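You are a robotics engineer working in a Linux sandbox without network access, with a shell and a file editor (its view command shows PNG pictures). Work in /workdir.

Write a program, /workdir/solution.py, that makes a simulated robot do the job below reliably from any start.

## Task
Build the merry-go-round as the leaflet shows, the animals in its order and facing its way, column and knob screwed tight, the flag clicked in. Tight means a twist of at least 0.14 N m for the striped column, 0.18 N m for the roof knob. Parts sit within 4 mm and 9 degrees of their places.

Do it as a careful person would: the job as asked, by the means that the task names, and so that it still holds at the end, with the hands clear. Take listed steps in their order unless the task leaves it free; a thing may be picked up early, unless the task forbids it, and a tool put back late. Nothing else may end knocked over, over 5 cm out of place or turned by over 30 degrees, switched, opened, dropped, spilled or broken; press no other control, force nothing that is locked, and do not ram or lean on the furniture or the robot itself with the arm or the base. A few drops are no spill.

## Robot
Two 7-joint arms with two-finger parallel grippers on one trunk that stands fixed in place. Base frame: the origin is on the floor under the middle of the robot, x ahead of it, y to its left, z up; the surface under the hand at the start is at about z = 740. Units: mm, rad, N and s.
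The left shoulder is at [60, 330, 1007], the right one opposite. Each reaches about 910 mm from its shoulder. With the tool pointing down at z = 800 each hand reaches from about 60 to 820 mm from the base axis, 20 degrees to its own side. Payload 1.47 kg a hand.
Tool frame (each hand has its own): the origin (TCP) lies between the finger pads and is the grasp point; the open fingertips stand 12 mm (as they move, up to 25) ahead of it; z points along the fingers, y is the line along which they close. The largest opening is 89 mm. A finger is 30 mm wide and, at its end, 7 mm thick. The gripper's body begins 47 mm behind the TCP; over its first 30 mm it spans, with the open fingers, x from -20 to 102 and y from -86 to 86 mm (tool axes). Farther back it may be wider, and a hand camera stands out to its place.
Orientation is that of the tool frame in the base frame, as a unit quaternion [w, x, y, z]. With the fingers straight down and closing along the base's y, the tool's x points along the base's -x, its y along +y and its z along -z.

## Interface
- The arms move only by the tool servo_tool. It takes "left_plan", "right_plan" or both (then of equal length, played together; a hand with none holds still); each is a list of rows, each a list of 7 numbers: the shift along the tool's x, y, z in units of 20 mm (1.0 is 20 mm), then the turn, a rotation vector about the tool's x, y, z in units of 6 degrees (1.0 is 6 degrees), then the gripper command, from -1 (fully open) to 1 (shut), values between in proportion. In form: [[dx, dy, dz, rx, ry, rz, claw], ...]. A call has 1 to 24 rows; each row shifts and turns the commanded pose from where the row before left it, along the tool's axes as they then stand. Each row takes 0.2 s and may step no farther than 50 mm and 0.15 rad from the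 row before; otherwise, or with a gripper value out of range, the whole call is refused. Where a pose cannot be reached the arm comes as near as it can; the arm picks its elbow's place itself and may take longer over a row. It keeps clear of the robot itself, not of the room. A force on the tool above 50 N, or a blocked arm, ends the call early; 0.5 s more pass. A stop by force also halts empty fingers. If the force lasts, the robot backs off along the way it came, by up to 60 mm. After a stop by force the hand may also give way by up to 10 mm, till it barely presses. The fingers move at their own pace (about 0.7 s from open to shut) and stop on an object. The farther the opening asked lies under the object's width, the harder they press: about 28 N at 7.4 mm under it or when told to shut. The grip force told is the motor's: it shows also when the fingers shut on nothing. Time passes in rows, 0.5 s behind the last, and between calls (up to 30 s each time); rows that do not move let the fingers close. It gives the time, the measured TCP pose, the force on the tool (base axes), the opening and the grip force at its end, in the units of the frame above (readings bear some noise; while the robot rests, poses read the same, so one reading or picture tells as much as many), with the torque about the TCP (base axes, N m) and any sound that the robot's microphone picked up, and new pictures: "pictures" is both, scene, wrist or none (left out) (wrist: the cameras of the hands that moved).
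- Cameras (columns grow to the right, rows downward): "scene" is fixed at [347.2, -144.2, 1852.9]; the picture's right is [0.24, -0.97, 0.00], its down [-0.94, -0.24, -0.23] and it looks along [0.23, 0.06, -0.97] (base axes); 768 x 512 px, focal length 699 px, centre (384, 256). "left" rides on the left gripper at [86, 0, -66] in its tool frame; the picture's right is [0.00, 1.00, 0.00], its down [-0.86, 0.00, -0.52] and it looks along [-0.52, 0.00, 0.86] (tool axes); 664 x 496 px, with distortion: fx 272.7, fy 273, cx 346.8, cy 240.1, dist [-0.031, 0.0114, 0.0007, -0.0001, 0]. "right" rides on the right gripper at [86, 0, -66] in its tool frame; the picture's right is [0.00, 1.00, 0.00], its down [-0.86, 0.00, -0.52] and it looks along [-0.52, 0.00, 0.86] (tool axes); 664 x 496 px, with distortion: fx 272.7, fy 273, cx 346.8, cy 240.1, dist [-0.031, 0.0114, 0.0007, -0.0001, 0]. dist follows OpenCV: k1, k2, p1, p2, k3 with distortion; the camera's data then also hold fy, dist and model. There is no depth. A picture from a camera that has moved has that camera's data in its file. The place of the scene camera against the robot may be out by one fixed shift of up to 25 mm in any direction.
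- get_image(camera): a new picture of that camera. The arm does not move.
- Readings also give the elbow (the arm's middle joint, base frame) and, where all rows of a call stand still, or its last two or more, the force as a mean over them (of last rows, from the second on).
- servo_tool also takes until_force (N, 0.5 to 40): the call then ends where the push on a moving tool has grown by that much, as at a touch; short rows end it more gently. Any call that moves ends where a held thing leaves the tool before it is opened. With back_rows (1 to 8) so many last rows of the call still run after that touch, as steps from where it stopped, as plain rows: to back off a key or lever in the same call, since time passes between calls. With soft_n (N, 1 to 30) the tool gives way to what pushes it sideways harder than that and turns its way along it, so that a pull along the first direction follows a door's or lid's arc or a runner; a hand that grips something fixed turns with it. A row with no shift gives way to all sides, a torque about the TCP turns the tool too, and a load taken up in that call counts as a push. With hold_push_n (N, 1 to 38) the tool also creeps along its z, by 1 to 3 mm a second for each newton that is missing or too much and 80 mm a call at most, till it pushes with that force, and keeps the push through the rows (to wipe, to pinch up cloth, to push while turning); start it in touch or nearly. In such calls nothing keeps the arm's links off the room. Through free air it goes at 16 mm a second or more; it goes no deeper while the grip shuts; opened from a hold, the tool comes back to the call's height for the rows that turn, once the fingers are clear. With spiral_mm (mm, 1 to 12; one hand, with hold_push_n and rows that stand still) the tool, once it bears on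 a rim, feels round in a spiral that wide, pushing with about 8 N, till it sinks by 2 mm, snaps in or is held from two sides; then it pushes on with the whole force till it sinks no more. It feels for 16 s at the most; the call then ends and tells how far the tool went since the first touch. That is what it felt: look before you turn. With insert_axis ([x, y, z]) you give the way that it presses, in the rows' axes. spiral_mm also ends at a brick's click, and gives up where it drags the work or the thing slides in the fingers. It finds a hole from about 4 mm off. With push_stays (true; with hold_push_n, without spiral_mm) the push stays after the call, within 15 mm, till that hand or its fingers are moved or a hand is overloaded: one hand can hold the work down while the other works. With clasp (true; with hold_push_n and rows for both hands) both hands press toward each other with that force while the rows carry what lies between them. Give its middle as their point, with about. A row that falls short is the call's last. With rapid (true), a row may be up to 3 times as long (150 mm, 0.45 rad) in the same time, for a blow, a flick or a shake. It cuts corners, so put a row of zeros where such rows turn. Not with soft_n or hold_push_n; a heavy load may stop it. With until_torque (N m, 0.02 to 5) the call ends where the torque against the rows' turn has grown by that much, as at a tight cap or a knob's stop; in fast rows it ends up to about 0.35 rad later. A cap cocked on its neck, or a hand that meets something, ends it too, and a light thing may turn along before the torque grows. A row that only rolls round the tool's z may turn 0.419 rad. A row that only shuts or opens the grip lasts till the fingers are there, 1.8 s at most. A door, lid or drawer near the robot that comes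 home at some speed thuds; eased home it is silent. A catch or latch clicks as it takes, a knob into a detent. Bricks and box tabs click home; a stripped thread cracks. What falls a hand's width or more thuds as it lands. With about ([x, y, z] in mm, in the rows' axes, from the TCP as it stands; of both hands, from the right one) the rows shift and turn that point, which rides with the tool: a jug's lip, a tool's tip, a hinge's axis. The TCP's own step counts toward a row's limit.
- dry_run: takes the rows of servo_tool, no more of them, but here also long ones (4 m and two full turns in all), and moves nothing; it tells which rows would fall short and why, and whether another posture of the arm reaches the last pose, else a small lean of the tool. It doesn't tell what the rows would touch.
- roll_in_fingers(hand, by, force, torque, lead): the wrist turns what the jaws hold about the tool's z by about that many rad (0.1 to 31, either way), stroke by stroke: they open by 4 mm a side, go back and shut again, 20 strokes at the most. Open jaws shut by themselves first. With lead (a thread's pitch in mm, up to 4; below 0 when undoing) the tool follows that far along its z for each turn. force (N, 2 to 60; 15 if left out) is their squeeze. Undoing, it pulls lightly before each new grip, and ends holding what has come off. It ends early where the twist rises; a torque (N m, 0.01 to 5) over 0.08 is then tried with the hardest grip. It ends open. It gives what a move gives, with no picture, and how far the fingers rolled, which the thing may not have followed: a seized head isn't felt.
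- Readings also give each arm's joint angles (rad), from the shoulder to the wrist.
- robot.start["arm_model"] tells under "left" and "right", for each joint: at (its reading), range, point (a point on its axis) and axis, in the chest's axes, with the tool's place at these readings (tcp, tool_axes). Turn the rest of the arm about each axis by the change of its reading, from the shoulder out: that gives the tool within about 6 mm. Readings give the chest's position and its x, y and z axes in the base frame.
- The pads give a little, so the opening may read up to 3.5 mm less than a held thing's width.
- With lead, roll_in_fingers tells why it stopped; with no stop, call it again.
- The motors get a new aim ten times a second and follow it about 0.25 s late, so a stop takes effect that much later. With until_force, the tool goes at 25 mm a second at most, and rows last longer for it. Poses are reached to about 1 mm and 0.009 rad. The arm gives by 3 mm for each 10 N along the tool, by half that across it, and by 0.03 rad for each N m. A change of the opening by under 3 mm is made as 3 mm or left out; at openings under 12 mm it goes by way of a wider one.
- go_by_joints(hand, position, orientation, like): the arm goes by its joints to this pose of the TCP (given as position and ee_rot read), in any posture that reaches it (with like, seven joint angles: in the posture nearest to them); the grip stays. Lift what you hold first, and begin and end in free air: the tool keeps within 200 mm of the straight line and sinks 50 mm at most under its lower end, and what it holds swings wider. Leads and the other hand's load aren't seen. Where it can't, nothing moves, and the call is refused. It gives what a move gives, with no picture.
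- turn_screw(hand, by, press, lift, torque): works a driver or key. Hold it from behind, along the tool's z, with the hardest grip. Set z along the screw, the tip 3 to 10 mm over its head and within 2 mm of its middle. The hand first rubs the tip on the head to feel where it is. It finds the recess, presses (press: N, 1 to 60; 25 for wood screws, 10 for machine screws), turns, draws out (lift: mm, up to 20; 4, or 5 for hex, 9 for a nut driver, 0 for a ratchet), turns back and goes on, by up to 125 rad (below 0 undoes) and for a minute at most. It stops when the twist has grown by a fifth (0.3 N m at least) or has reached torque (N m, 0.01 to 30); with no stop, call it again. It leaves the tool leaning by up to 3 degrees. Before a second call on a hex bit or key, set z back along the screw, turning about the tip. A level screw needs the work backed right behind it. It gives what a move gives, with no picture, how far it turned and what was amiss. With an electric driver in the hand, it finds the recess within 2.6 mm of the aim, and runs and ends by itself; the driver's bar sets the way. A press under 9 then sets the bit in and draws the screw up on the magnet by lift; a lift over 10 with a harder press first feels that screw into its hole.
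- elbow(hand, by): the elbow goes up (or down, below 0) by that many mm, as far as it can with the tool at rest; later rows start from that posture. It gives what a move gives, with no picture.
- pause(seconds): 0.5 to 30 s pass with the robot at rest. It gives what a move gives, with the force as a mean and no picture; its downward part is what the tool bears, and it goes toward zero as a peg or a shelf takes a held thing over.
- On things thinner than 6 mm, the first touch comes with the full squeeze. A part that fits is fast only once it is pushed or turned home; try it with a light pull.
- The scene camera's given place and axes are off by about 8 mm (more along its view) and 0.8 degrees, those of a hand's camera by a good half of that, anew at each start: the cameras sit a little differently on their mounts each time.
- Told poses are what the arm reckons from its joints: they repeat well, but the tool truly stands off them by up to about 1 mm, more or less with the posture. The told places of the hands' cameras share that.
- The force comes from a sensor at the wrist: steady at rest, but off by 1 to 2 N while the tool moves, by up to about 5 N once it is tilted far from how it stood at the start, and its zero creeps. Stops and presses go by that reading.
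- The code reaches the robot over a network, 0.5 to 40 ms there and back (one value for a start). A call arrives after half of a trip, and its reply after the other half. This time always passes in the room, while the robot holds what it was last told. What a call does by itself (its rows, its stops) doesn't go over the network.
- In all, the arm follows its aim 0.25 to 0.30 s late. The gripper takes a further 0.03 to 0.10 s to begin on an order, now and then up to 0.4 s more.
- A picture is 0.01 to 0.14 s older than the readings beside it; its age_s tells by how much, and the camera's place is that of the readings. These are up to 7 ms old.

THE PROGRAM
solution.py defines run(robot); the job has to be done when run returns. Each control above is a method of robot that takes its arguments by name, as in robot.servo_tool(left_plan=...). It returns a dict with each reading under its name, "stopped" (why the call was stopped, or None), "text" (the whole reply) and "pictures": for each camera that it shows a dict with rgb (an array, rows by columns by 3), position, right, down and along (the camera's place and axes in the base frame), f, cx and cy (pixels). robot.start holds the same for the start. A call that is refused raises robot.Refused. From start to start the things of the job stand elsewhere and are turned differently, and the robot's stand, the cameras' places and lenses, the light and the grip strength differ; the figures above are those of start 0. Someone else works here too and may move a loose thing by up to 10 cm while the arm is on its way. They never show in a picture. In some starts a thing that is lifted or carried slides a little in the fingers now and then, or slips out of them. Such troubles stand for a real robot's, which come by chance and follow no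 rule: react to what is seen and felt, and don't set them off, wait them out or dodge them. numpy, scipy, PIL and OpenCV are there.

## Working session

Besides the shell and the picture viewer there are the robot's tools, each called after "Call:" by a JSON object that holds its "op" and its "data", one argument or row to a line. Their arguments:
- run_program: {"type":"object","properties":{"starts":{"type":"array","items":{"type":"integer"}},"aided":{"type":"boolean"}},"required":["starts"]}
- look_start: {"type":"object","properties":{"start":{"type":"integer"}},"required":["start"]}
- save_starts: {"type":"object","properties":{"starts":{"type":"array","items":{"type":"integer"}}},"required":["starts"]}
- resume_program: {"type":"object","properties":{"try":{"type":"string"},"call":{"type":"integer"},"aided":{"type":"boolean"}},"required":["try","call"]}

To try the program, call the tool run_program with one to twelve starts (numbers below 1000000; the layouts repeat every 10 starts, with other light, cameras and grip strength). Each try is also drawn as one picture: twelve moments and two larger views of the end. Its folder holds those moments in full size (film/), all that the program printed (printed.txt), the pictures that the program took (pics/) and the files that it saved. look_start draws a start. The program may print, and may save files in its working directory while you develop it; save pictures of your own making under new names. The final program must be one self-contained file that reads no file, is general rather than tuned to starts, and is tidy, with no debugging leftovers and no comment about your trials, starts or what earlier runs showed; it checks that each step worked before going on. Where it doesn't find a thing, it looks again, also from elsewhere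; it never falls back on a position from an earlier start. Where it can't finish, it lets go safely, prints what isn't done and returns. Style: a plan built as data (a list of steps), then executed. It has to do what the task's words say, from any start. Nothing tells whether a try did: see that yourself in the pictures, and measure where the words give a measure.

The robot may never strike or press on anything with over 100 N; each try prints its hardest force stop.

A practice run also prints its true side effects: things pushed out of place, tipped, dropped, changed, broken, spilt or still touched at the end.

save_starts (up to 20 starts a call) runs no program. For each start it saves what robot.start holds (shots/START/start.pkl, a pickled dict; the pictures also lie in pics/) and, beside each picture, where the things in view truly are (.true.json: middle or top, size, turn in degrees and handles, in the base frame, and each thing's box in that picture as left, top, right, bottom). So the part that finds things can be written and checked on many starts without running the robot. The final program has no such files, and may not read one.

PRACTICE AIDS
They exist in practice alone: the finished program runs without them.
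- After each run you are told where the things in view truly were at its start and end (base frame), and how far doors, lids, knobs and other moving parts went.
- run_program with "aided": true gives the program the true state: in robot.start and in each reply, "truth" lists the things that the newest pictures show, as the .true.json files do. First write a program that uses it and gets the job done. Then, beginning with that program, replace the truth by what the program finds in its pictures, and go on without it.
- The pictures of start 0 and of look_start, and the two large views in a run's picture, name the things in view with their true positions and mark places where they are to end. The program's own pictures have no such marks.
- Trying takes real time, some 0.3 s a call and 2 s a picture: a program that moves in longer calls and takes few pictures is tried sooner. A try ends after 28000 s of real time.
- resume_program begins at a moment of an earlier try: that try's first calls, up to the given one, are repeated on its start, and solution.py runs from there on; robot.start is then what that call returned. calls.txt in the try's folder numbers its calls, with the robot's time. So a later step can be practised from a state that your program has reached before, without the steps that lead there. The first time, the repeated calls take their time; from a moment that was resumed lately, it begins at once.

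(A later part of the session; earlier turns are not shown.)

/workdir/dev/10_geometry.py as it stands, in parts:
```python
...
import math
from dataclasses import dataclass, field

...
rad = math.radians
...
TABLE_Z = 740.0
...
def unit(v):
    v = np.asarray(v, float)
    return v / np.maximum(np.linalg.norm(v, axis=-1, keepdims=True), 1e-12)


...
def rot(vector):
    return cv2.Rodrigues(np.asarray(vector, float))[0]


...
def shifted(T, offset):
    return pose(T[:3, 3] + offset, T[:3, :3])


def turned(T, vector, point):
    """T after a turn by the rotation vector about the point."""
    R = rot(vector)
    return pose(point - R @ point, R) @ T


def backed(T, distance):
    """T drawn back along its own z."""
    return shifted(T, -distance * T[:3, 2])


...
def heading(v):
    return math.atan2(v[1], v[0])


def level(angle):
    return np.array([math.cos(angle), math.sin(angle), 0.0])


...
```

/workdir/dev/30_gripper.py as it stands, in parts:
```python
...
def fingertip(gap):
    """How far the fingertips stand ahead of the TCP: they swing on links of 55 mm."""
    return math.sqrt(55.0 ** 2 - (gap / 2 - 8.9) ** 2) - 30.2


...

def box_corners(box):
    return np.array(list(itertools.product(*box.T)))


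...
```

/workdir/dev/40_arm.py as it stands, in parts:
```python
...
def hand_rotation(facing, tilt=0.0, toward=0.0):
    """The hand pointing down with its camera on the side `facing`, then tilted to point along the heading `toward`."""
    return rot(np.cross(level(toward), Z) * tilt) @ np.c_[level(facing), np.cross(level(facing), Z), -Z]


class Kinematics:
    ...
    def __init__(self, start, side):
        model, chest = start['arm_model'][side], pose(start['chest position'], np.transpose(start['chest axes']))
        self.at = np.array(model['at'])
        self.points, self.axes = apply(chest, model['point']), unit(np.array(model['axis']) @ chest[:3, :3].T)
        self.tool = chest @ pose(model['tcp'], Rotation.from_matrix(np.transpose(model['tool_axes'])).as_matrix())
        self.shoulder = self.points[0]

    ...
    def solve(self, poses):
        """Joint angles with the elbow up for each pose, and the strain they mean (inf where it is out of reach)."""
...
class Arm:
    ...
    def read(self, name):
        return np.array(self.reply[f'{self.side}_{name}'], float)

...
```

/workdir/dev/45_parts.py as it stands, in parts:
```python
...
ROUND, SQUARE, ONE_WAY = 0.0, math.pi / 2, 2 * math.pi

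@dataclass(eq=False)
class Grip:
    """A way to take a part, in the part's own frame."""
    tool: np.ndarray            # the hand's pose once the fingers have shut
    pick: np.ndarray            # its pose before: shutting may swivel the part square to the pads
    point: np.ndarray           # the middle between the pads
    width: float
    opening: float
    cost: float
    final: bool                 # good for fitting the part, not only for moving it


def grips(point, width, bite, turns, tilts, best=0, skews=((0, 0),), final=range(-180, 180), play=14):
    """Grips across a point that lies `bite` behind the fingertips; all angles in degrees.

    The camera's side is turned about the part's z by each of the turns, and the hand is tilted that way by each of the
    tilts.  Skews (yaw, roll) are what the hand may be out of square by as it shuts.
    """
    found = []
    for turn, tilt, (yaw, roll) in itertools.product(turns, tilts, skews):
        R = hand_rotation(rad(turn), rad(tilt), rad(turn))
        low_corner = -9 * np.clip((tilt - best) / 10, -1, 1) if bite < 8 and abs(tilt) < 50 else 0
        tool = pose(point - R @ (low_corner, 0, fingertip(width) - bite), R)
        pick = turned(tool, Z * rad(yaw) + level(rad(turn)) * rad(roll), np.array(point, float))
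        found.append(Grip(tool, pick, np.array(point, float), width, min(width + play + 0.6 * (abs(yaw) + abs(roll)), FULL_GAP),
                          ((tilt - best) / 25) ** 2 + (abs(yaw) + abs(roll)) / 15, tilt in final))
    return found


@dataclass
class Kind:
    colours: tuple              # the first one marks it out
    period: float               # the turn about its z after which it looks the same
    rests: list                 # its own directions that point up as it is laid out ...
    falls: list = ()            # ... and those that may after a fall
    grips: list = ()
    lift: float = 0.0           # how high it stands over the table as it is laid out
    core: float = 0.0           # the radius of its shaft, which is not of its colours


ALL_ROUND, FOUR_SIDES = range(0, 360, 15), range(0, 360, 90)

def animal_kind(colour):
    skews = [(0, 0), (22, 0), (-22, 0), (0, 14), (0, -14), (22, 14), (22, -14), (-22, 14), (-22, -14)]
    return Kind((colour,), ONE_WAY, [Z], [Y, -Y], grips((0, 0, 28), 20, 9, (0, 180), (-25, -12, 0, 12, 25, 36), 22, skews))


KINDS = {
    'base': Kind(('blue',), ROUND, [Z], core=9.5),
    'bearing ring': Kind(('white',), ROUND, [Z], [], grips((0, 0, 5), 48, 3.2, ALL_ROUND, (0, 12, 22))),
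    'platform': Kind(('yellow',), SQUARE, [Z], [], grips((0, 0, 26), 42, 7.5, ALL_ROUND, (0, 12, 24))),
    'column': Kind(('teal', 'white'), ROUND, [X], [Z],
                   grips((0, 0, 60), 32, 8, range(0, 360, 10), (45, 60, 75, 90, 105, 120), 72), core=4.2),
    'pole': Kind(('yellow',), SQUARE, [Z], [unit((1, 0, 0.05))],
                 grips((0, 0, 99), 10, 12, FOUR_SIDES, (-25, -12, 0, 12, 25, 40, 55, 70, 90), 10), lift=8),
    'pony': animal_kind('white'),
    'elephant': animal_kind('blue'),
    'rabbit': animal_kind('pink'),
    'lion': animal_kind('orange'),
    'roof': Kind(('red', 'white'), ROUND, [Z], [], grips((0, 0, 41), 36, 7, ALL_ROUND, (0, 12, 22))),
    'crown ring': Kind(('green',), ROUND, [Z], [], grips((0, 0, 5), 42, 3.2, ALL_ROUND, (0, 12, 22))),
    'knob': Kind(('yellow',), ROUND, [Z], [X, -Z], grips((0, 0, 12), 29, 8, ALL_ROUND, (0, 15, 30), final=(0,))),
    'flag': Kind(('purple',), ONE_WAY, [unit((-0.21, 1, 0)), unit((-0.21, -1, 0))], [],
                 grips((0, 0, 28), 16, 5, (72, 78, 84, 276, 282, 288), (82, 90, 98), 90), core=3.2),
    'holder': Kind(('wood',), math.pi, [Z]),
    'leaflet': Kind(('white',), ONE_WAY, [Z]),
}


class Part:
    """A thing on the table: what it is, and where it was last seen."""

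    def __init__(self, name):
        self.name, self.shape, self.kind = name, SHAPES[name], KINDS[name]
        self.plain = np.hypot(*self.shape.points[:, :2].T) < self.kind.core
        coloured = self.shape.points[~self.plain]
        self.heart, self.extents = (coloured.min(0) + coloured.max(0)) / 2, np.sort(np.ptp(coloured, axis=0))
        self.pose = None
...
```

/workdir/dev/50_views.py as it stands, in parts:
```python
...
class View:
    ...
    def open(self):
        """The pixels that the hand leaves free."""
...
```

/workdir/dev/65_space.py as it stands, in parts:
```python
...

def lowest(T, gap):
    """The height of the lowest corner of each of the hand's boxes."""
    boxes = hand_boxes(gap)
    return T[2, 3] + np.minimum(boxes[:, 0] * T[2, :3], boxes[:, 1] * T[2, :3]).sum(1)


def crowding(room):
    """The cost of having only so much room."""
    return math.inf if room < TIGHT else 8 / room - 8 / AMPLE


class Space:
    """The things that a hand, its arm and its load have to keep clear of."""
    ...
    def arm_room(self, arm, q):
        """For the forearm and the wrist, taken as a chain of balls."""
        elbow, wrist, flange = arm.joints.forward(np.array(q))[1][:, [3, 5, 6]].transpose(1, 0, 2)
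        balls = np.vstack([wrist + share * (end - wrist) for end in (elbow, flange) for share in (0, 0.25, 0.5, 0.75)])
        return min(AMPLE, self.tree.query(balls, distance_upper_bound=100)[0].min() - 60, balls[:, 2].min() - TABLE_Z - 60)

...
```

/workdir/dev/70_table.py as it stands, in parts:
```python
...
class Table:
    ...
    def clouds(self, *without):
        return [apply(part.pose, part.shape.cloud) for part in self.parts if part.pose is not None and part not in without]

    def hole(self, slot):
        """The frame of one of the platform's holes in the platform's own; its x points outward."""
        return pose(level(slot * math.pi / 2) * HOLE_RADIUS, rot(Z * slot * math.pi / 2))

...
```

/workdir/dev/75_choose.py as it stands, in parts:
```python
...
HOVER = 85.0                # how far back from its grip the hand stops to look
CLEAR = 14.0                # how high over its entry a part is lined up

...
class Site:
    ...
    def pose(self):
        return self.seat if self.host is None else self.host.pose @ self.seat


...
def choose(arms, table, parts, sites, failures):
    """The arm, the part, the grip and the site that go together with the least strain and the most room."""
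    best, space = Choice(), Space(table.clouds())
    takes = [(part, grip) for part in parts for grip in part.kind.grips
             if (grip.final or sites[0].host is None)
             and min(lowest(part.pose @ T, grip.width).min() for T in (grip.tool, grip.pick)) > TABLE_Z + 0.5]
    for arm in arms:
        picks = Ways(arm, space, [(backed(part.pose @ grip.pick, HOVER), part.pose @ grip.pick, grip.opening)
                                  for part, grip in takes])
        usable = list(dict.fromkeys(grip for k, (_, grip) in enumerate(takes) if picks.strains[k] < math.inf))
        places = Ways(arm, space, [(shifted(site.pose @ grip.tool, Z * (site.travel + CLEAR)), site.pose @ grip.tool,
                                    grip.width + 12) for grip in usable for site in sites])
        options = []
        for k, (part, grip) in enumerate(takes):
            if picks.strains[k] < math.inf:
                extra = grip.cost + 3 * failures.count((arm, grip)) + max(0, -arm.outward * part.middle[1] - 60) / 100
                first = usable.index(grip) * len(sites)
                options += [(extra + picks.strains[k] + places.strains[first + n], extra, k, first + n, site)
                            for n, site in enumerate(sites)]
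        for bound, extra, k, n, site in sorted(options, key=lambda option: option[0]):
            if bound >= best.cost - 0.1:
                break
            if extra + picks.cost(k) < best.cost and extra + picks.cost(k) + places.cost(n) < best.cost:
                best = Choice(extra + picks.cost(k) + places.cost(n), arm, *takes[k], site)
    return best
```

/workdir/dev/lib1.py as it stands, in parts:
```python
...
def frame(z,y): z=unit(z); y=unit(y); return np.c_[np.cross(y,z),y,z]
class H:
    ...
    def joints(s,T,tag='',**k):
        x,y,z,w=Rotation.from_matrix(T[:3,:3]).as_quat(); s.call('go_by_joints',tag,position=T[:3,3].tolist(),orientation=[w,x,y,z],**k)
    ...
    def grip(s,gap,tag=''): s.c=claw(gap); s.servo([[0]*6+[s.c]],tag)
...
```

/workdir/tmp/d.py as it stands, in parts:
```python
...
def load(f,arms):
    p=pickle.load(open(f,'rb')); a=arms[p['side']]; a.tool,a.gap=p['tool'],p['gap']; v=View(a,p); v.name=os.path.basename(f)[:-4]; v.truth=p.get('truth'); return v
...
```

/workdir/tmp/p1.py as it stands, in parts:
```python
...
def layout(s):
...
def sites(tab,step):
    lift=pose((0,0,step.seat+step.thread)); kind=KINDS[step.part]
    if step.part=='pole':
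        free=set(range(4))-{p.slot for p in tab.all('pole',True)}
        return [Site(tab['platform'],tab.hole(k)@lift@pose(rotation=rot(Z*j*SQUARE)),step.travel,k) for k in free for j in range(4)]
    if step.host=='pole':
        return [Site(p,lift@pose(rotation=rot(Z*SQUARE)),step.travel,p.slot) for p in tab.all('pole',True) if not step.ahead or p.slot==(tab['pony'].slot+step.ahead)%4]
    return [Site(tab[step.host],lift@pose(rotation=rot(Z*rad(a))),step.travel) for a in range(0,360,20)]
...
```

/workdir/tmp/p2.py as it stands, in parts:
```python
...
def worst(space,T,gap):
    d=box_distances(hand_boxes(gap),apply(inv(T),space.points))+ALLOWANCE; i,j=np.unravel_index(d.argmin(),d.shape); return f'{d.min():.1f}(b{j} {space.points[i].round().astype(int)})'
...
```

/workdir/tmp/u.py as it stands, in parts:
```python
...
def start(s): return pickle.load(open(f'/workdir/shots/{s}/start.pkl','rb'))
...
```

```bash
cd /workdir; export OMP_NUM_THREADS=1; python3 - <<'E'
p='/workdir/dev/45_parts.py'; s=open(p).read()
a=s.index('@dataclass(eq=False)'); b=s.index('@dataclass\nclass Kind')
s=s[:a]+'''@dataclass(eq=False)
class Grip:
    """A way to take a part, in the part's own frame."""
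    name: tuple
    tool: np.ndarray            # the hand's pose once the fingers have shut
    pick: np.ndarray            # its pose before: shutting may swivel the part square to the pads
    point: np.ndarray           # the middle between the pads
    width: float
    opening: float
    spare: float                # how much higher the part may be taken
    cost: float
    final: bool                 # good for fitting the part, not only for moving it

    def over_table(self, T):
        """This grip on a part at the pose T, raised till the fingers clear the table; None if too little is left."""
        short = max(0.0, TABLE_Z + 1.4 - min(lowest(T @ self.tool, self.width).min(), lowest(T @ self.pick, self.width).min(),
                                             lowest(T @ self.pick, self.opening).min()))
        lift = T[2, :3] * short
        return None if short > self.spare else replace(self, tool=shifted(self.tool, lift), pick=shifted(self.pick, lift),
                                                       cost=self.cost + short / max(self.spare, 1))


def grips(point, width, bite, turns, tilts, best=0, spare=0, skews=((0, 0),), corner=False, final=range(-180, 180)):
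    """Grips across a point that lies `bite` behind the fingertips, or at their lower corner; angles are in degrees.

    The camera's side is turned about the part's z by each of the turns, and the hand is tilted that way by each of the
    tilts.  Skews (yaw, roll) are what the hand may be out of square by as it shuts.
    """
    found, point = [], np.array(point, float)
    for turn, tilt, (yaw, roll) in itertools.product(turns, tilts, skews):
        R = hand_rotation(rad(turn), rad(tilt), rad(turn))
        aside, lean = (-11, rad(tilt)) if corner and tilt else (0, 0)
        tool = pose(point - R @ (aside, 0, fingertip(width) - (bite - 4.5 * math.sin(lean)) / math.cos(lean)), R)
        pick = turned(tool, Z * rad(yaw) + level(rad(turn)) * rad(roll), point)
        skew = abs(yaw) + abs(roll)
        found.append(Grip((width, turn, tilt, yaw, roll), tool, pick, point, width, width + 14 + 0.6 * skew, spare,
                          min(((tilt - best) / 25) ** 2, 3) + skew / 15, tilt in final))
    return found


'''+s[b:]
a=s.index('def animal_kind'); b=s.index('class Part')
s=s[:a]+'''def animal_kind(colour):
    skews = list(itertools.product((0, 22, -22), (0, 14, -14)))
    return Kind((colour,), ONE_WAY, [Z], [Y, -Y], grips((0, 0, 28), 20, 9, (0, 180), (-25, 0, 20, 40), 40, 4, skews))


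def upright_grips(height, width, bite, tilts=(0, 12, 24), **options):
    return grips((0, 0, height), width, bite, ALL_ROUND, tilts, spare=1, corner=True, **options)


KINDS = {
    'base': Kind(('blue',), ROUND, [Z], core=9.5),
    'bearing ring': Kind(('white',), ROUND, [Z], [], upright_grips(5, 48, 3.2)),
    'platform': Kind(('yellow',), SQUARE, [Z], [], upright_grips(26, 42, 7.5)),
    'column': Kind(('teal', 'white'), ROUND, [X], [Z],
                   grips((0, 0, 60), 32, 8, range(0, 360, 10), (60, 75, 90, 105, 120, -60, -90, -120), 72, 5), core=4.2),
    'pole': Kind(('yellow',), SQUARE, [Z], [unit((1, 0, 0.05))],
                 grips((0, 0, 99), 10, 12, FOUR_SIDES, (-25, -12, 0, 12, 25, 40, 55, 70, 90), 10), lift=8),
    'pony': animal_kind('white'),
    'elephant': animal_kind('blue'),
    'rabbit': animal_kind('pink'),
    'lion': animal_kind('orange'),
    'roof': Kind(('red', 'white'), ROUND, [Z], [], upright_grips(41, 36, 7)),
    'crown ring': Kind(('green',), ROUND, [Z], [], upright_grips(5, 42, 3.2)),
    'knob': Kind(('yellow',), ROUND, [Z], [X, -Z], upright_grips(12, 29, 8, (0, 15, 30), final=(0,))),
    'flag': Kind(('purple',), ONE_WAY, [unit((-0.21, 1, 0)), unit((-0.21, -1, 0))], [],
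                 grips((0, 0, 27), 16, 5, (66, 78, 90, 270, 282, 294), (78, 90, 102, -78, -90, -102), 90, 3), core=3.2),
    'holder': Kind(('wood',), math.pi, [Z]),
    'leaflet': Kind(('white',), ONE_WAY, [Z]),
}


'''+s[b:]
open(p,'w').write(s)
p='/workdir/dev/10_geometry.py'; s=open(p).read()
s=s.replace("from dataclasses import dataclass, field","from dataclasses import dataclass, field, replace"); open(p,'w').write(s)
p='/workdir/dev/65_space.py'; s=open(p).read()
a=s.index('def lowest'); b=s.index('def crowding'); low=s[a:b]; s=s[:a]+s[b:]; open(p,'w').write(s)
p='/workdir/dev/30_gripper.py'; s=open(p).read()
s=s.replace("def box_corners",low+"def box_corners"); open(p,'w').write(s)
p='/workdir/dev/75_choose.py'; s=open(p).read()
s=s.replace('''    takes = [(part, grip) for part in parts for grip in part.kind.grips
             if (grip.final or sites[0].host is None)
             and min(lowest(part.pose @ T, grip.width).min() for T in (grip.tool, grip.pick)) > TABLE_Z + 0.5]
''','''    takes = [(part, grip.over_table(part.pose)) for part in parts for grip in part.kind.grips]
    takes = [(part, grip) for part, grip in takes if grip and (grip.final or sites[0].host is None)]
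''').replace("failures.count((arm, grip))","failures.count((arm, grip.name))").replace("grip.width + 12) for","grip.width + RELEASE) for").replace("CLEAR = 14.0 ","RELEASE = 8.0               # by how much the fingers open to let go\nCLEAR = 14.0 ")
open(p,'w').write(s)
import pickle
st=pickle.load(open('/workdir/shots/0/start.pkl','rb')); print(st['arm_model']['right']['range'])
E
(timeout 560 python3 tmp/p1.py 20 21 22 23 24 > tmp/o1 2>&1 &  timeout 560 python3 tmp/p1.py 25 26 27 28 29 > tmp/o2 2>&1; wait); cat tmp/o1 tmp/o2
```

```text
[[-3.05433, 3.05433], [-2.02458, 2.05949], [-3.05433, 3.05433], [-0.05236, 3.15905], [-3.05433, 3.05433], [-1.65806, 3.10669], [-3.05433, 3.05433]]
20 bear r0 1.3[8s], plat l0 1.0[5s], colu r75 0.9, pole l25 1.1, pole r25 1.2, pole l25 1.3, pole l25 1.7, pony NONE, elep NONE, rabb NONE, lion NONE, roof r0 0.7, crow r0 0.8, knob NONE, flag NONE 42s
21 bear r0 1.3[7s], plat l0 0.8[4s], colu r75 1.7, pole l25 1.1, pole l25 1.3, pole l25 1.4, pole<5.2 spin-45> l25 1.4, pony NONE, elep NONE, rabb NONE, lion NONE, roof r0 0.6, crow r0 0.9, knob r0 1.1, flag l90 3.0 38s
22 bear r0 1.4[5s], plat l0 0.9, colu r90 1.9, pole l25 1.1, pole l25 1.3, pole l25 1.4, pole l25 1.8, pony NONE, elep NONE, rabb NONE, lion NONE, roof r0 0.7, crow r0 0.8, knob r0 1.1, flag NONE 36s
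23 bear r0 1.3[6s], plat l0 0.8, colu r75 0.9, pole l25 1.1, pole l25 1.2, pole l25 1.4, pole l25 2.0, pony NONE, elep NONE, rabb NONE, lion NONE, roof r0 0.6, crow r0 0.8, knob r0 1.4, flag l78 3.1 37s
24 bear r0 1.3[6s], plat l0 0.8, colu r60 0.9, pole l25 1.1, pole l25 1.2, pole l25 1.4, pole l25 1.5, pony NONE, elep NONE, rabb NONE, lion NONE, roof r0 0.6, crow r0 0.8, knob r0 0.7, flag r90 2.8 38s
25 bear r0 2.1, plat l0 0.8, colu r75 1.3, pole l25 1.1, pole l25 1.2, pole l25 1.4, pole l25 1.5, pony NONE, elep NONE, rabb NONE, lion NONE, roof r0 0.6, crow r12 1.1, knob r0 0.8, flag r90 3.6 39s
26 bear r12 1.6, plat l0 0.9[5s], colu NONE, pole l25 1.1, pole l25 1.4, pole l25 1.4, pole l25 1.6, pony NONE, elep NONE, rabb NONE, lion NONE, roof r0 0.6, crow r0 1.3, knob r0 0.7, flag r78 3.8 42s
27 bear r12 1.4[6s], plat r0 0.9, colu r60 0.8, pole l25 1.1, pole r25 1.3, pole l25 1.4, pole r40 3.2, pony NONE, elep NONE, rabb NONE, lion NONE, roof r0 0.6, crow r24 1.8, knob r0 0.9, flag l90 2.0 28s
28 bear r12 1.5, plat l0 0.8, colu r60 0.8, pole l25 1.1, pole l25 1.3, pole l25 1.4, pole l25 1.7, pony NONE, elep NONE, rabb NONE, lion NONE, roof r0 0.6, crow r0 0.8, knob r0 1.0, flag NONE 31s
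29 bear r12 1.5, plat l0 0.9, colu l75 1.5, pole l25 1.2, pole l25 1.4, pole l25 1.4, pole l25 1.6, pony NONE, elep NONE, rabb NONE, lion NONE, roof r0 0.6, crow r0 1.0, knob r0 0.7, flag l90 2.7 30s
```

```bash
cd /workdir; export OMP_NUM_THREADS=1; cat > tmp/p3.py <<'E'
exec(open('/workdir/tmp/p2.py').read().split("if __name__")[0])
tab,arms=layout(20); B=tab['base'].pose
tab['platform'].pose=B@pose((0,0,40)); tab['column'].pose=B@pose((0,0,75))
for k,p in enumerate(tab.all('pole',False)): p.pose=tab['platform'].pose@tab.hole(k)@pose((0,0,2.5))
space=Space(tab.clouds()); print(B[:3,3],p.pose[:3,3])
for t in (25,30,34,37,40,44,50):
  for z,bite in ((28,9),(30,6)):
    g=grips((0,0,z),20,bite,(0,),(t,))[0]
    T=p.pose@pose((0,0,26.5),rot(Z*SQUARE))@g.tool; print(t,z,*[worst(space,shifted(T,Z*h),28) for h in (0,25,50)],worst(space,backed(T,20),28),worst(space,backed(T,45),28))
tab['roof'].pose=B@pose((0,0,165)); tab['knob'].pose=B@pose((0,0,219)); space=Space(tab.clouds())
g=[g for g in KINDS['flag'].grips if g.name[1:3]==(78,90)][0]
for a in range(0,360,30):
    T=B@pose((0,0,234),rot(Z*rad(a)))@g.tool; print(round(np.degrees(heading(T[:,2]))),worst(space,T,24),[(a_.joints.solve([T])[1].round(1),a_.joints.solve([T])[0].round(1)[0]) for a_ in arms[1:]],space.arm_room(arms[1],arms[1].joints.solve([T])[0]))
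E
python3 tmp/p3.py; ls runs/015_start2 runs/016_start2 | head -60
```

```text
runs/015_start2:
a0.pkl
a0.png
a1.pkl
a1.png
a2.pkl
a2.png
calls.txt
film
film.png
log.txt
p.pkl
p.png
pics
printed.txt
solution.py

runs/016_start2:
b1.pkl
b1.png
b2.pkl
b2.png
b3.pkl
b3.png
calls.txt
film
film.png
log.txt
pics
printed.txt
solution.pyTraceback (most recent call last):
  File "/workdir/tmp/p3.py", line 1, in <module>
    exec(open('/workdir/tmp/p2.py').read().split("if __name__")[0])
    ~~~~^^^^^^^^^^^^^^^^^^^^^^^^^^^^^^^^^^^^^^^^^^^^^^^^^^^^^^^^^^^
  File "<string>", line 1
    exec(open('/workdir/tmp/p1.py').read().split("
                                                 ^
SyntaxError: unterminated string literal (detected at line 1)
```

```bash
cd /workdir; export OMP_NUM_THREADS=1; sed -i '1s/.*/exec(open("\/workdir\/tmp\/p2.py").read().rsplit("if __name__",1)[0])/' tmp/p3.py; python3 tmp/p3.py
```

```text
[553. -40. 740.] [487.36155491 -33.10112142 782.5       ]
25 28 -0.8(b9 [548 -25 886]) 2.6(b9 [552 -24 904]) 9.7(b9 [551 -37 934]) 5.4(b9 [552 -24 901]) 13.0(b0 [483 -28 875])
25 30 -0.4(b9 [548 -25 889]) 3.5(b7 [539 -32 904]) 11.0(b9 [551 -37 937]) 7.0(b9 [552 -24 904]) 13.0(b0 [483 -28 881])
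30 28 1.3(b9 [552 -24 883]) 3.1(b9 [552 -24 904]) 13.0(b0 [483 -30 895]) 9.5(b7 [543 -27 892]) 13.0(b0 [483 -28 878])
30 30 2.5(b9 [552 -24 886]) 4.5(b7 [540 -30 905]) 13.0(b1 [493 -29 881]) 10.7(b7 [543 -27 898]) 13.1(b1 [493 -29 881])
34 28 4.0(b9 [552 -24 880]) 4.4(b9 [552 -24 904]) 13.0(b0 [483 -30 895]) 10.2(b9 [557  21 895]) 13.4(b0 [483 -28 875])
34 30 5.7(b9 [552 -24 886]) 5.9(b7 [541 -30 904]) 13.0(b0 [483 -30 895]) 11.3(b9 [557  21 895]) 13.9(b0 [483 -28 881])
37 28 5.9(b9 [557  21 895]) 6.1(b7 [541 -30 898]) 13.0(b0 [483 -30 895]) 5.9(b9 [557  21 895]) 10.9(b9 [554  22 895])
37 30 7.1(b9 [557  21 895]) 7.3(b7 [541 -30 904]) 13.0(b0 [483 -30 895]) 7.1(b9 [557  21 895]) 13.9(b7 [554  22 895])
40 28 1.5(b9 [557  21 895]) 7.4(b7 [541 -30 898]) 13.0(b0 [483 -30 895]) 1.5(b9 [557  21 895]) 7.7(b9 [555  25 895])
40 30 2.8(b9 [557  21 895]) 8.6(b7 [543 -27 904]) 13.0(b0 [483 -30 895]) 2.8(b9 [557  21 895]) 12.0(b9 [558  28 895])
44 28 -1.9(b9 [554  21 893]) 8.9(b7 [543 -27 898]) 13.0(b0 [483 -30 895]) -1.9(b9 [554  21 893]) 3.0(b9 [555  29 895])
44 30 -1.9(b9 [554  22 895]) 10.3(b7 [543 -27 901]) 13.0(b1 [493 -29 878]) -1.9(b9 [554  22 895]) 7.1(b9 [556  31 895])
50 28 -1.9(b9 [555  31 891]) 6.0(b9 [557  21 895]) 13.0(b0 [483 -30 895]) -1.9(b9 [555  31 891]) 0.6(b9 [556  31 895])
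50 30 -1.9(b9 [555  31 891]) 7.5(b9 [557  21 895]) 13.0(b0 [483 -30 895]) -1.9(b9 [555  31 891]) 4.9(b9 [556  31 895])
-18 6.1(b0 [549 -50 984]) [(array([0.5]), array([ 0.9,  0.6,  0. ,  2.3,  0.6, -1.3, -0.2]))] 30.0
12 6.1(b1 [551 -29 984]) [(array([2.4]), array([ 1.1,  0.4, -0.1,  2.1, -1.8,  1.3,  2.4]))] 30.0
42 6.4(b1 [545 -32 983]) [(array([1.]), array([ 1.3,  0.8, -0.2,  1.4, -1.3,  1.7,  2.2]))] 30.0
72 6.1(b1 [543 -36 984]) [(array([inf]), array([ 1. ,  1.7, -0.5,  0.7, -1.2,  2.4,  1.4]))] -56.14505778417087
102 6.1(b1 [542 -42 984]) [(array([inf]), array([-0.6,  1.6, -1.5,  0.7, -2.2,  2.7, -1.6]))] 30.0
132 6.4(b0 [561 -32 983]) [(array([inf]), array([-0.5,  1.4, -1.5,  0.7, -2.2,  2.7, -2.5]))] 30.0
162 6.1(b0 [557 -30 984]) [(array([inf]), array([1.8, 1.5, 1.5, 0.7, 2.2, 2.7, 2.3]))] 30.0
-168 6.1(b1 [555 -51 984]) [(array([inf]), array([1.5, 1.7, 1.4, 1.3, 2. , 2.7, 1. ]))] 30.0
-138 6.4(b0 [545 -32 983]) [(array([inf]), array([ 0.1,  1.4,  0.3,  0.7,  1.1,  2.1, -1.8]))] 3.6148414805450386
-108 6.1(b0 [543 -36 984]) [(array([1.2]), array([ 0. ,  0.6,  0.2,  1.6,  1.4,  1.6, -2.3]))] 30.0
-78 6.1(b1 [564 -38 984]) [(array([3.1]), array([ 0.2,  0.3,  0.1,  2.2,  2. ,  1.2, -2.5]))] 30.0
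-48 6.4(b1 [561 -32 983]) [(array([0.5]), array([ 0.5,  0.5, -0. ,  2.3, -0.4, -1.3,  0.1]))] 30.0
```

```bash
cd /workdir; cat tmp/c3.py; echo ------; cat tmp/c2.py; echo -----; cat dev/lib1.py | head -60; sed -n '/^def run/,$p' runs/018_start2/solution.py; cat runs/018_start2/log.txt | cut -c1-260 | tail -25
```

```text
import sys
exec(open('/workdir/tmp/fit0.py').read())
GAMMA=float(sys.argv[1])
d='/workdir/runs/006_start5/'; d2='/workdir/runs/007_start5/'; ml,mr=np.load(d+'m.npy')
sg=np.array([.7,.7,.3,.002,.002,.02]); P=lambda x,y,yaw=0,z=740: pose([x,y,z],rot(Z*rad(yaw)))
L=lambda *n:[View(d+k+'.pkl',ml) for k in n]; R=lambda *n:[View(d+k+'.pkl',mr) for k in n]; R2=lambda *n:[View(d2+k+'.pkl',mr) for k in n]
ims=[]
def go(make,psig,obs,show=(0,1),**k):
    sh,o=fitshape(make,make.__defaults__[0],psig,obs,**k); ims.extend(overlay(o[i][0],sh,o[i][1]) for i in show)
go(base_shape,[.01,3,2,3,.5,1,1,1,.3,.3],[(v,P(590,-30),sg) for v in R2('base0','base1','base2','base3','base_side','base_side2')],(3,5),rs=(8,6,4,3,2,2))
go(platform_shape,[.5,2,1,.5,1,1,1],[(v,P(569.7,187.5,-2.6),sg) for v in L(*[f'cal_left{i}' for i in range(6)])+R2('base_side','base_side2')],(5,7))
go(roof_shape,[.5,2,1,2,.5,1],[(v,P(599.2,-286.3),sg) for v in R(*[f'cal_right{i}' for i in range(6)])],(5,))
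v=View(d+'h_side_pole.pkl',mr); p,Rr=v.p['poses']['left']; v2=View(d+'h_far_pole.pkl',mr)
go(pole_shape,[.5,.5,2,2,.0001],[(k,pose(p+Rr@[-1,0,124],Rr@np.diag([1,-1,-1])),np.array([2,.5,.5,.005,.02,.02])) for k in (v,v2)],(0,))
v,=R2('top_flag'); e=level(rad(157)); a=level(rad(67)); 
Tf=pose(np.array([771,-238,748])-13*e-30.5*a,np.c_[e,np.cross(a,e),a]); Tf=turned(Tf,-a*rad(0),Tf[:3,3])
go(flag_shape,[.3,.001,1,1,.001,1,1,1],[(v,Tf,np.array([2,2,1,.1,.1,.05]))],(0,))
v,=R2('top_col'); a=level(rad(116)); Tc=pose(np.array([441,-384,756])-76.5*a,np.c_[Z,np.cross(a,Z),a])
go(column_shape,[.3,3,.3,.0001],[(v,Tc,np.array([1,1,.3,.002,.002,.02]))],(0,),rs=(10,6,4,2,2))
vs=R2('own_knob','top_flag')+R('cal_right2','cal_right4','cal_right0')
go(knob_shape,[.3,2,1,.3,.5],[(v,P(728,-430),sg) for v in vs],(0,4))
tile(ims,4)
------
from cal5 import *
import cal5
d='/workdir/runs/006_start5/'; d2='/workdir/runs/007_start5/'
def base(p):
    x,y,R1,z1,R2,z2=p
    return cat(circ(x,y,R1,z1,nr=0.3),circ(x,y,R2,z2))
ml,mr=np.load(d+'m.npy')
ims=[]
for f in ['base0','base3','base_side']:
    v=View(d2+f+'.pkl',mr); e=v.c-[590,-30,0]; e[2]=0; e/=np.linalg.norm(e); print(v.c)
    ims.append(v.ortho([590,-30,764],[-e[1],e[0],0],-e,(70,110),(-20,20),0.16,5))
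    ims.append(v.ortho([590,-30,764],[-e[1],e[0],0],-e,(-20,20),(-115,-75),0.16,5))
tile(ims,6,'/workdir/tmp/b.png')
a=cv2.imread('/workdir/tmp/a.png');b=cv2.imread('/workdir/tmp/b.png'); W=max(a.shape[1],b.shape[1])
cv2.imwrite('/workdir/tmp/a.png',np.vstack([cv2.copyMakeBorder(i,0,0,0,W-i.shape[1],0) for i in (a,b)]))
-----
import pickle
def log(*a):
    with open('log.txt','a') as f: print(*a,file=f)
DOWN=np.diag([-1.,1,-1])
def down(psi,tilt=0,az=0):
    return rot(level(rad(az+90))*rad(-tilt))@rot(Z*rad(psi+180))@DOWN
def claw(gap): return float(np.clip(1-gap/44.45,-1,1))
def frame(z,y): z=unit(z); y=unit(y); return np.c_[np.cross(y,z),y,z]
class H:
    def __init__(s,robot,name):
        s.r=robot; s.n=name; s.last=robot.start; s.c=1 if s.last[name+'_grasp_force']>10 else claw(s.gap); s.sh=np.array([60,330 if name=='left' else -330,1007.]); s.cmd=s.T
    @property
    def T(s):
        w,x,y,z=s.last[s.n+'_ee_rot']; return pose(s.last[s.n+'_position'],Rotation.from_quat([x,y,z,w]).as_matrix())
    @property
    def gap(s): return s.last[s.n+'_finger_gap']
    def say(s,tag,T=None):
        l=s.last;n=s.n
        extra=[x.split('; the commanded pose')[0] for x in l['text'].split('\n') if not x.startswith(('left_','right_','chest','time')) and 'joints allow' not in x and not x.startswith(('pictures','truth'))]
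        log(tag,n[0],'t',l['time'],l[n+'_position'],'' if T is None else ('err',(s.T[:3,3]-T[:3,3]).round(1).tolist(),(1000*rotvec(s.T@inv(T))).round().astype(int).tolist()),'F',l[n+'_contact_force'],'M',l[n+'_torque'],'gap',s.gap,l[n+'_grasp_force'],*extra)
    def rows(s,T,step=45,rstep=0.14):
        A=s.cmd; n=max(1,math.ceil(norm(T[:3,3]-A[:3,3])/step),math.ceil(norm(rotvec(inv(A)@T))/rstep)); o=[]
        for i in range(n):
            D=inv(blend(A,T,i/n))@blend(A,T,(i+1)/n); o.append([*map(float,D[:3,3]/20),*map(float,rotvec(D)/rad(6)),s.c])
        return o
    def servo(s,rows,tag='',T=None,**k):
        for i in range(0,len(rows),24):
            s.last=s.r.servo_tool(**{s.n+'_plan':rows[i:i+24]},**k)
            if s.last['stopped']: break
        odd=s.last['stopped'] or 'reach' in s.last['text']
        if T is not None: s.cmd=T
        if odd or k or norm(s.cmd[:3,3]-s.T[:3,3])>3: s.cmd=s.T
        if tag or odd: s.say(tag,T)
    def call(s,f,tag='',**k):
        s.last=getattr(s.r,f)(hand=s.n,**k); s.cmd=s.T; s.c=1 if s.last[s.n+'_grasp_force']>10 else claw(s.gap); s.say(tag)
    def joints(s,T,tag='',**k):
        x,y,z,w=Rotation.from_matrix(T[:3,:3]).as_quat(); s.call('go_by_joints',tag,position=T[:3,3].tolist(),orientation=[w,x,y,z],**k)
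    def move(s,T,tag='',step=45,**k): s.servo(s.rows(T,step),tag,T,**k)
    def by(s,d,tag='',**k): s.move(shifted(s.cmd,d),tag,**k)
    def grip(s,gap,tag=''): s.c=claw(gap); s.servo([[0]*6+[s.c]],tag)
    def still(s,n,tag='',**k): s.servo([[0]*6+[s.c]]*n,tag,**k)
    def travel(s,T,z=1010):
        A=s.cmd; A2=shifted(A,Z*max(0,z-A[2,3])); B=shifted(T,Z*max(0,z-T[2,3])); s.move(A2)
        rel=lambda T:(lambda az:az+wrap(heading(T[:3,0]+0.01*T[:3,2])-az))(heading(T[:3,3]-s.sh))
        a,b=rel(A2),rel(B)
        if abs(a-b)>2.5 and abs(A2[2,2])>.9 and abs(B[2,2])>.9: s.move(pose((A2[:3,3]+B[:3,3])/2,down(math.degrees(a+b)/2)))
        s.move(B); s.move(T)
    def az(s,p): return math.degrees(heading(np.array(p)-s.sh))
    def psi(s,p,psi,per=180): az=s.az(p); return az+wrap(psi-az,per)
    def pic(s,name,cam=None):
        cam=cam or s.n; r=s.r.get_image(camera=cam); p=r['pictures'][cam]
        pickle.dump(dict(p,tool=s.T,gap=s.gap),open(name+'.pkl','wb')); cv2.imwrite(name+'.png',p['rgb'][...,::-1]); return r
def truth(r,name): return [t for t in r['truth'] if name in t['name']]
def run(robot):
    L,R=H(robot,'left'),H(robot,'right')
    def tr(r,*n): log('   ',*[(k,t['centre'],t['yaw'],t['tilt'],t['foot_top_z']) for k in n for t in truth(r,k)])
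    R.grip(88); R.joints(pose([440,-90,880],down(42,60,42)))
    L.by([2.2,3,-8]); L.by(-Z*14,'on',until_force=4); L.by(-Z*65,'seat',until_force=4); tr(R.pic('q0'),'rabbit','platform')
    L.grip(28); L.by(Z*30,step=10); L.by(Z*100,'away'); tr(R.pic('q1'),'rabbit','platform')
    R.by(Z*120); B=np.array([590.3,-40.3,0])
    L.move(pose([460,90,1010],down(-45,60,-45)))
    for name,c,z,w,dz in (('roof',(455,-274),796,60,56),('crown',(496,-504),766,65,26)):
        G=pose([*c,z],down(0)); R.grip(w); R.travel(shifted(G,Z*40),1000); R.move(G,step=15); R.grip(0,'grip')
        P=pose(B+Z*(968+5+dz),down(30)); R.travel(P,1050); R.by(-Z*(70 if name=='roof' else 25),name,until_force=5); tr(L.pic(name),name); R.grip(w); R.by(Z*70)
    G=pose([758,-280,768],down(0)); R.grip(50); R.travel(shifted(G,Z*40),850) if 0 else (R.travel(pose([650,-280,900],down(0)),1000),R.move(shifted(G,Z*40))); R.move(G,'down',step=15); R.grip(0,'grip'); R.by(Z*40); R.move(pose([600,-280,900],down(0)))
    P=pose(B+Z*(968+5+28),down(30)); R.travel(P,1020); R.by(-Z*20,'knob',until_force=4); tr(L.pic('k0'),'knob','column')
    R.call('roll_in_fingers','roll',by=31,lead=1.25,torque=0.26); tr(L.pic('k1'),'knob','column','base','roof')
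 r t 394.3 [440.0, -89.6, 879.4]  F [0.8, -1.9, 1.6] M [-0.03, 0.21, 0.26] gap 87.5 0.1
on l t 396.2 [542.0, 5.6, 917.2] ('err', [-0.3, 0.3, -0.4], [0, 0, -2]) F [0.0, -0.5, 0.2] M [0.05, 0.01, 0.02] gap 20.0 27.7
seat l t 399.3 [542.1, 5.7, 854.4] ('err', [0.1, 0.1, 2.2], [0, -2, 2]) F [-0.5, -0.2, 3.0] M [0.06, -0.04, 0.02] gap 20.0 27.5
    ('rabbit', [548.0, 10.0, 841.0], -139.0, 0, [807.0, 875.0]) ('platform', [590.0, -40.0, 797.0], 41.0, 2, [777.0, 817.0])
away l t 402.7 [541.9, 5.6, 981.4] ('err', [-0.2, -0.1, -3.0], [1, 4, -1]) F [-0.6, -0.1, 0.2] M [0.01, -0.09, -0.01] gap 28.4 0.0
    ('rabbit', [548.0, 9.0, 843.0], -138.0, 1, [809.0, 877.0]) ('platform', [590.0, -41.0, 796.0], 41.0, 0, [780.0, 813.0])
grip r t 415.5 [455.4, -275.0, 796.6]  F [-0.6, 0.2, 0.7] M [-0.31, -0.03, -0.02] gap 35.6 27.6
roof r t 423.7 [590.9, -40.6, 961.0] ('err', [0.6, -0.3, 2.0], [1, 2, 3]) F [-0.4, 0.1, 1.5] M [-0.07, -0.04, -0.01] gap 35.6 27.5
    ('roof', [590.0, -41.0, 928.0], -83.0, 0, [904.0, 951.0]) ('roof', [758.0, -280.0, 753.0], 30.0, 0, [740.0, 766.0])
grip r t 435.2 [496.1, -504.6, 765.0]  F [-0.5, -0.2, 0.7] M [0.01, -0.1, 0.0] gap 41.6 26.9
crown r t 443.0 [589.9, -40.5, 975.5] ('err', [-0.4, -0.2, 1.5], [-1, -2, 0]) F [0.0, -0.2, 0.9] M [0.01, 0.0, 0.0] gap 41.6 27.1 stopped in row 1 (right hand): the force on the tool changed by as much as was asked
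    ('crown', [590.0, -40.0, 955.0], -70.0, 0, [951.0, 959.0])
down r t 454.9 [757.8, -280.5, 769.3] ('err', [-0.2, -0.5, 1.3], [0, 2, 0]) F [0.0, 0.2, 0.3] M [-0.04, -0.02, 0.0] gap 49.7 0.0
grip r t 456.1 [757.9, -280.5, 768.3]  F [-0.2, 0.3, 0.4] M [-0.07, -0.03, 0.0] gap 29.7 27.8
knob r t 465.1 [589.5, -41.0, 994.2] ('err', [-0.8, -0.7, 13.2], [-2, 1, -2]) F [-0.6, 0.3, 0.1] M [-0.03, -0.04, 0.02] gap 29.7 28.4 stopped in row 1 (right hand): the force on the tool changed by as much as was asked
    ('knob', [590.0, -40.0, 979.0], 60.0, 0, [966.0, 992.0]) ('column', [590.0, -40.0, 891.0], -155.0, 0, [815.0, 968.0])
roll r t 529.3 [590.5, -40.6, 991.7]  F [0.0, 0.0, 0.2] M [-0.01, -0.03, 0.0] gap 44.8 0.1 fingers rolled: 18.5 strokes: 7
    ('knob', [590.0, -40.0, 975.0], 80.0, 0, [962.0, 988.0]) ('column', [590.0, -40.0, 891.0], -155.0, 0, [815.0, 968.0]) ('base', [590.0, -40.0, 783.0], -94.0, 0, [740.0, 826.0]) ('roof', [590.0, -41.0, 928.0], -83.0, 0, [905.0, 951.0]) ('roof', [590.0, -40.0
```

```bash
cd /workdir; cat tmp/t2.py; echo ----; cat tmp/t1.py; python3 - <<'E'
import pickle,numpy as np
from scipy.spatial.transform import Rotation as R
M=pickle.load(open('/workdir/tmp/mounts2.pkl','rb'))
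for k,v in M.items(): print(k,v[:3,3].round(1),np.degrees(R.from_matrix(v[:3,:3]).as_rotvec()).round(2))
E
```

```text
exec(open('/workdir/tmp/d.py').read())
M=pickle.load(open('/workdir/tmp/mounts.pkl','rb')); D={}
rng=np.random.default_rng(0)
def sil(v,sh,T):
    m=np.zeros((496,664),np.uint8); q=apply(T,sh.triangles)
    if apply(inv(v.eye),q)[...,2].min()<20: return m
    for t in v.project(q).clip(-3e3,3e3): cv2.fillConvexPoly(m,(t*16).astype(np.int32),1,shift=4)
    return m
for s in range(20,30):
    arms={k:FakeArm(k) for k in('left','right')}
    for side in arms:
        arms[side].mount=M[s,side]; fs=sorted(glob.glob(f'/workdir/runs/026_start{s}/{side[0]}*.pkl'),key=lambda f:'s0.' not in f)
        for f in fs:
            v=load(f,arms); ms=[(tname(t),sil(v,SHAPES[tname(t)],tpose(t))) for t in v.truth]; tot=sum(m for _,m in ms)
            for n,m in ms:
                k=(cv2.erode((m&(tot==1)).astype(np.uint8),np.ones((4,4),np.uint8))&v.open)>0; p=v.hsv[k]
                if len(p): D.setdefault(n,[]).append(p[rng.integers(len(p),size=min(len(p),60))])
            P=v.project(np.c_[rng.uniform(320,700,300),rng.uniform(-600,550,300),np.full(300,740)]); P=P[v.shows(P)]
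            if len(P): P=P[sample(cv2.dilate(tot.astype(np.uint8),np.ones((9,9),np.uint8)),P,cv2.INTER_NEAREST)==0]
            if len(P): D.setdefault('table',[]).append(sample(v.hsv,P,cv2.INTER_NEAREST))
D={n:np.vstack(p) for n,p in D.items()}; pickle.dump(D,open('/workdir/tmp/cols.pkl','wb'))

A=np.zeros((520,720,3),np.uint8);B=A.copy()
C={'table':(110,110,110),'pole':(0,255,0),'knob':(255,0,255),'platform':(0,255,255),'lion':(0,100,255),'pony':(255,255,255),'bearing ring':(255,160,0)}
for n,p in sorted(D.items(),key=lambda k:k[0]!='table'):
    h=wrap(p[:,0]-120,360)+120; print(n.ljust(13),len(p),*[np.percentile(a,[3,15,50,85,97]).round(r) for a,r in((h,0),(p[:,1],2),(p[:,2],0))])
    if n in C:
        for i in rng.integers(len(p),size=12000 if n=='table' else 1500):
            cv2.circle(A,(int(h[i]*10),int(510-p[i,1]*500)),0,C[n]); cv2.circle(B,(int(p[i,2]*2.3),int(510-p[i,1]*500)),0,C[n])
for k in range(11):
    for I in (A,B): cv2.putText(I,str(k/10),(0,514-k*50),0,0.4,(255,255,255))
    cv2.putText(A,'|'+str(k*10),(k*100-2,516),0,0.4,(255,255,255)); cv2.putText(B,'|'+str(k*50),(k*115-2,516),0,0.4,(255,255,255))
tile([A,B],2)
----
exec(open('/workdir/tmp/d.py').read())
COL={'base':('blue',),'platform':('yellow',),'roof':('red','white')}
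class P:
    def __init__(s,n,T): s.name=n; s.shape=SHAPES[n]; s.kind=types.SimpleNamespace(colours=COL.get(n,('white',))); s.pose=T
M={}
for s in range(20,30):
    arms={k:FakeArm(k) for k in('left','right')}; o=[]
    for side in arms:
        t0=time.time(); V=[load(f,arms) for k in 'sc' for f in sorted(glob.glob(f'/workdir/runs/026_start{s}/{side[0]}{k}[0-9].pkl'))]
        tr={tname(t):tpose(t) for v in V for t in v.truth}; parts=[P(n,tr[n]) for n in COL if n in tr]; S=[]; q=[]
        for v in V:
            for p in parts:
                if Edges(v,p,tr[p.name],[]).share<0.7: continue
                T,sc=search([v],p,tr[p.name],[],25); g=on_table(T,0.02); g.spread=(15,15,15,.01,.01,.3); T=refine([v],p,g,[],(5,3.5,2.5,1.5)); sc=search([v],p,T,[])[1]; q.append(sc)
                if sc>0.5: S.append((v,p,T))
        calibrate(arms[side],S,[]); m=arms[side].mount; M[s,side]=m
        print(s,side[0],len(S),'/',len(q),'q',round(min(q),2),round(np.median(q),2),m[:3,3].round(1),np.degrees(rotvec(m)).round(2),arms[side].gain.round(2),*[(p.pose[:3,3]-tr[p.name][:3,3]).round(1) for p in parts],round(time.time()-t0,1))
pickle.dump(M,open('/workdir/tmp/mounts.pkl','wb'))
(20, 'left') [-3.8  4.   3.9] [-0.33 -0.02 -0.34]
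(20, 'right') [ 4.4 -1.3 -1.9] [ 0.33 -0.1   0.05]
(21, 'left') [ 0.8 -2.9 -1.8] [ 0.37 -0.09 -0.27]
(21, 'right') [1.3 3.6 8.3] [0.07 0.74 0.35]
(22, 'left') [ 0.8 -3.1  0. ] [-0.55 -0.13 -0.37]
(22, 'right') [0.8 1.3 3. ] [ 0.33 -0.41  0.19]
(23, 'left') [ 0.7 -3.   0.4] [-0.02  0.06 -0.  ]
(23, 'right') [0.8 3.1 4.7] [ 0.25 -0.12  0.23]
(24, 'left') [-0.2 -1.   1.4] [-0.56  0.25  0.12]
(24, 'right') [ 1.5 -0.8  1. ] [-0.23  0.09  0.05]
(25, 'left') [-1.4 -0.  10.2] [0.04 0.66 0.79]
(25, 'right') [-2.6 -2.1 -1.1] [ 0.27 -0.39  0.2 ]
(26, 'left') [-5.9  0.9  3.4] [-0.02 -0.16  0.14]
(26, 'right') [ 3.8 -3.7  2.8] [-0.51  0.13  0.01]
(27, 'left') [-4.4 -1.3  1.9] [ 0.85 -0.08  0.51]
(27, 'right') [-0.1  0.3  7.9] [ 0.16  0.1  -0.59]
(28, 'left') [-1.   6.3  2.9] [-0.22  0.47 -0.07]
(28, 'right') [-3.7 -3.8 -1.4] [ 0.04  0.08 -0.1 ]
(29, 'left') [ 0.6 -2.7 -2.5] [-0.3  -0.11  0.26]
(29, 'right') [ 0.7 -4.2 -9.7] [ 0.17  0.34 -0.24]
```

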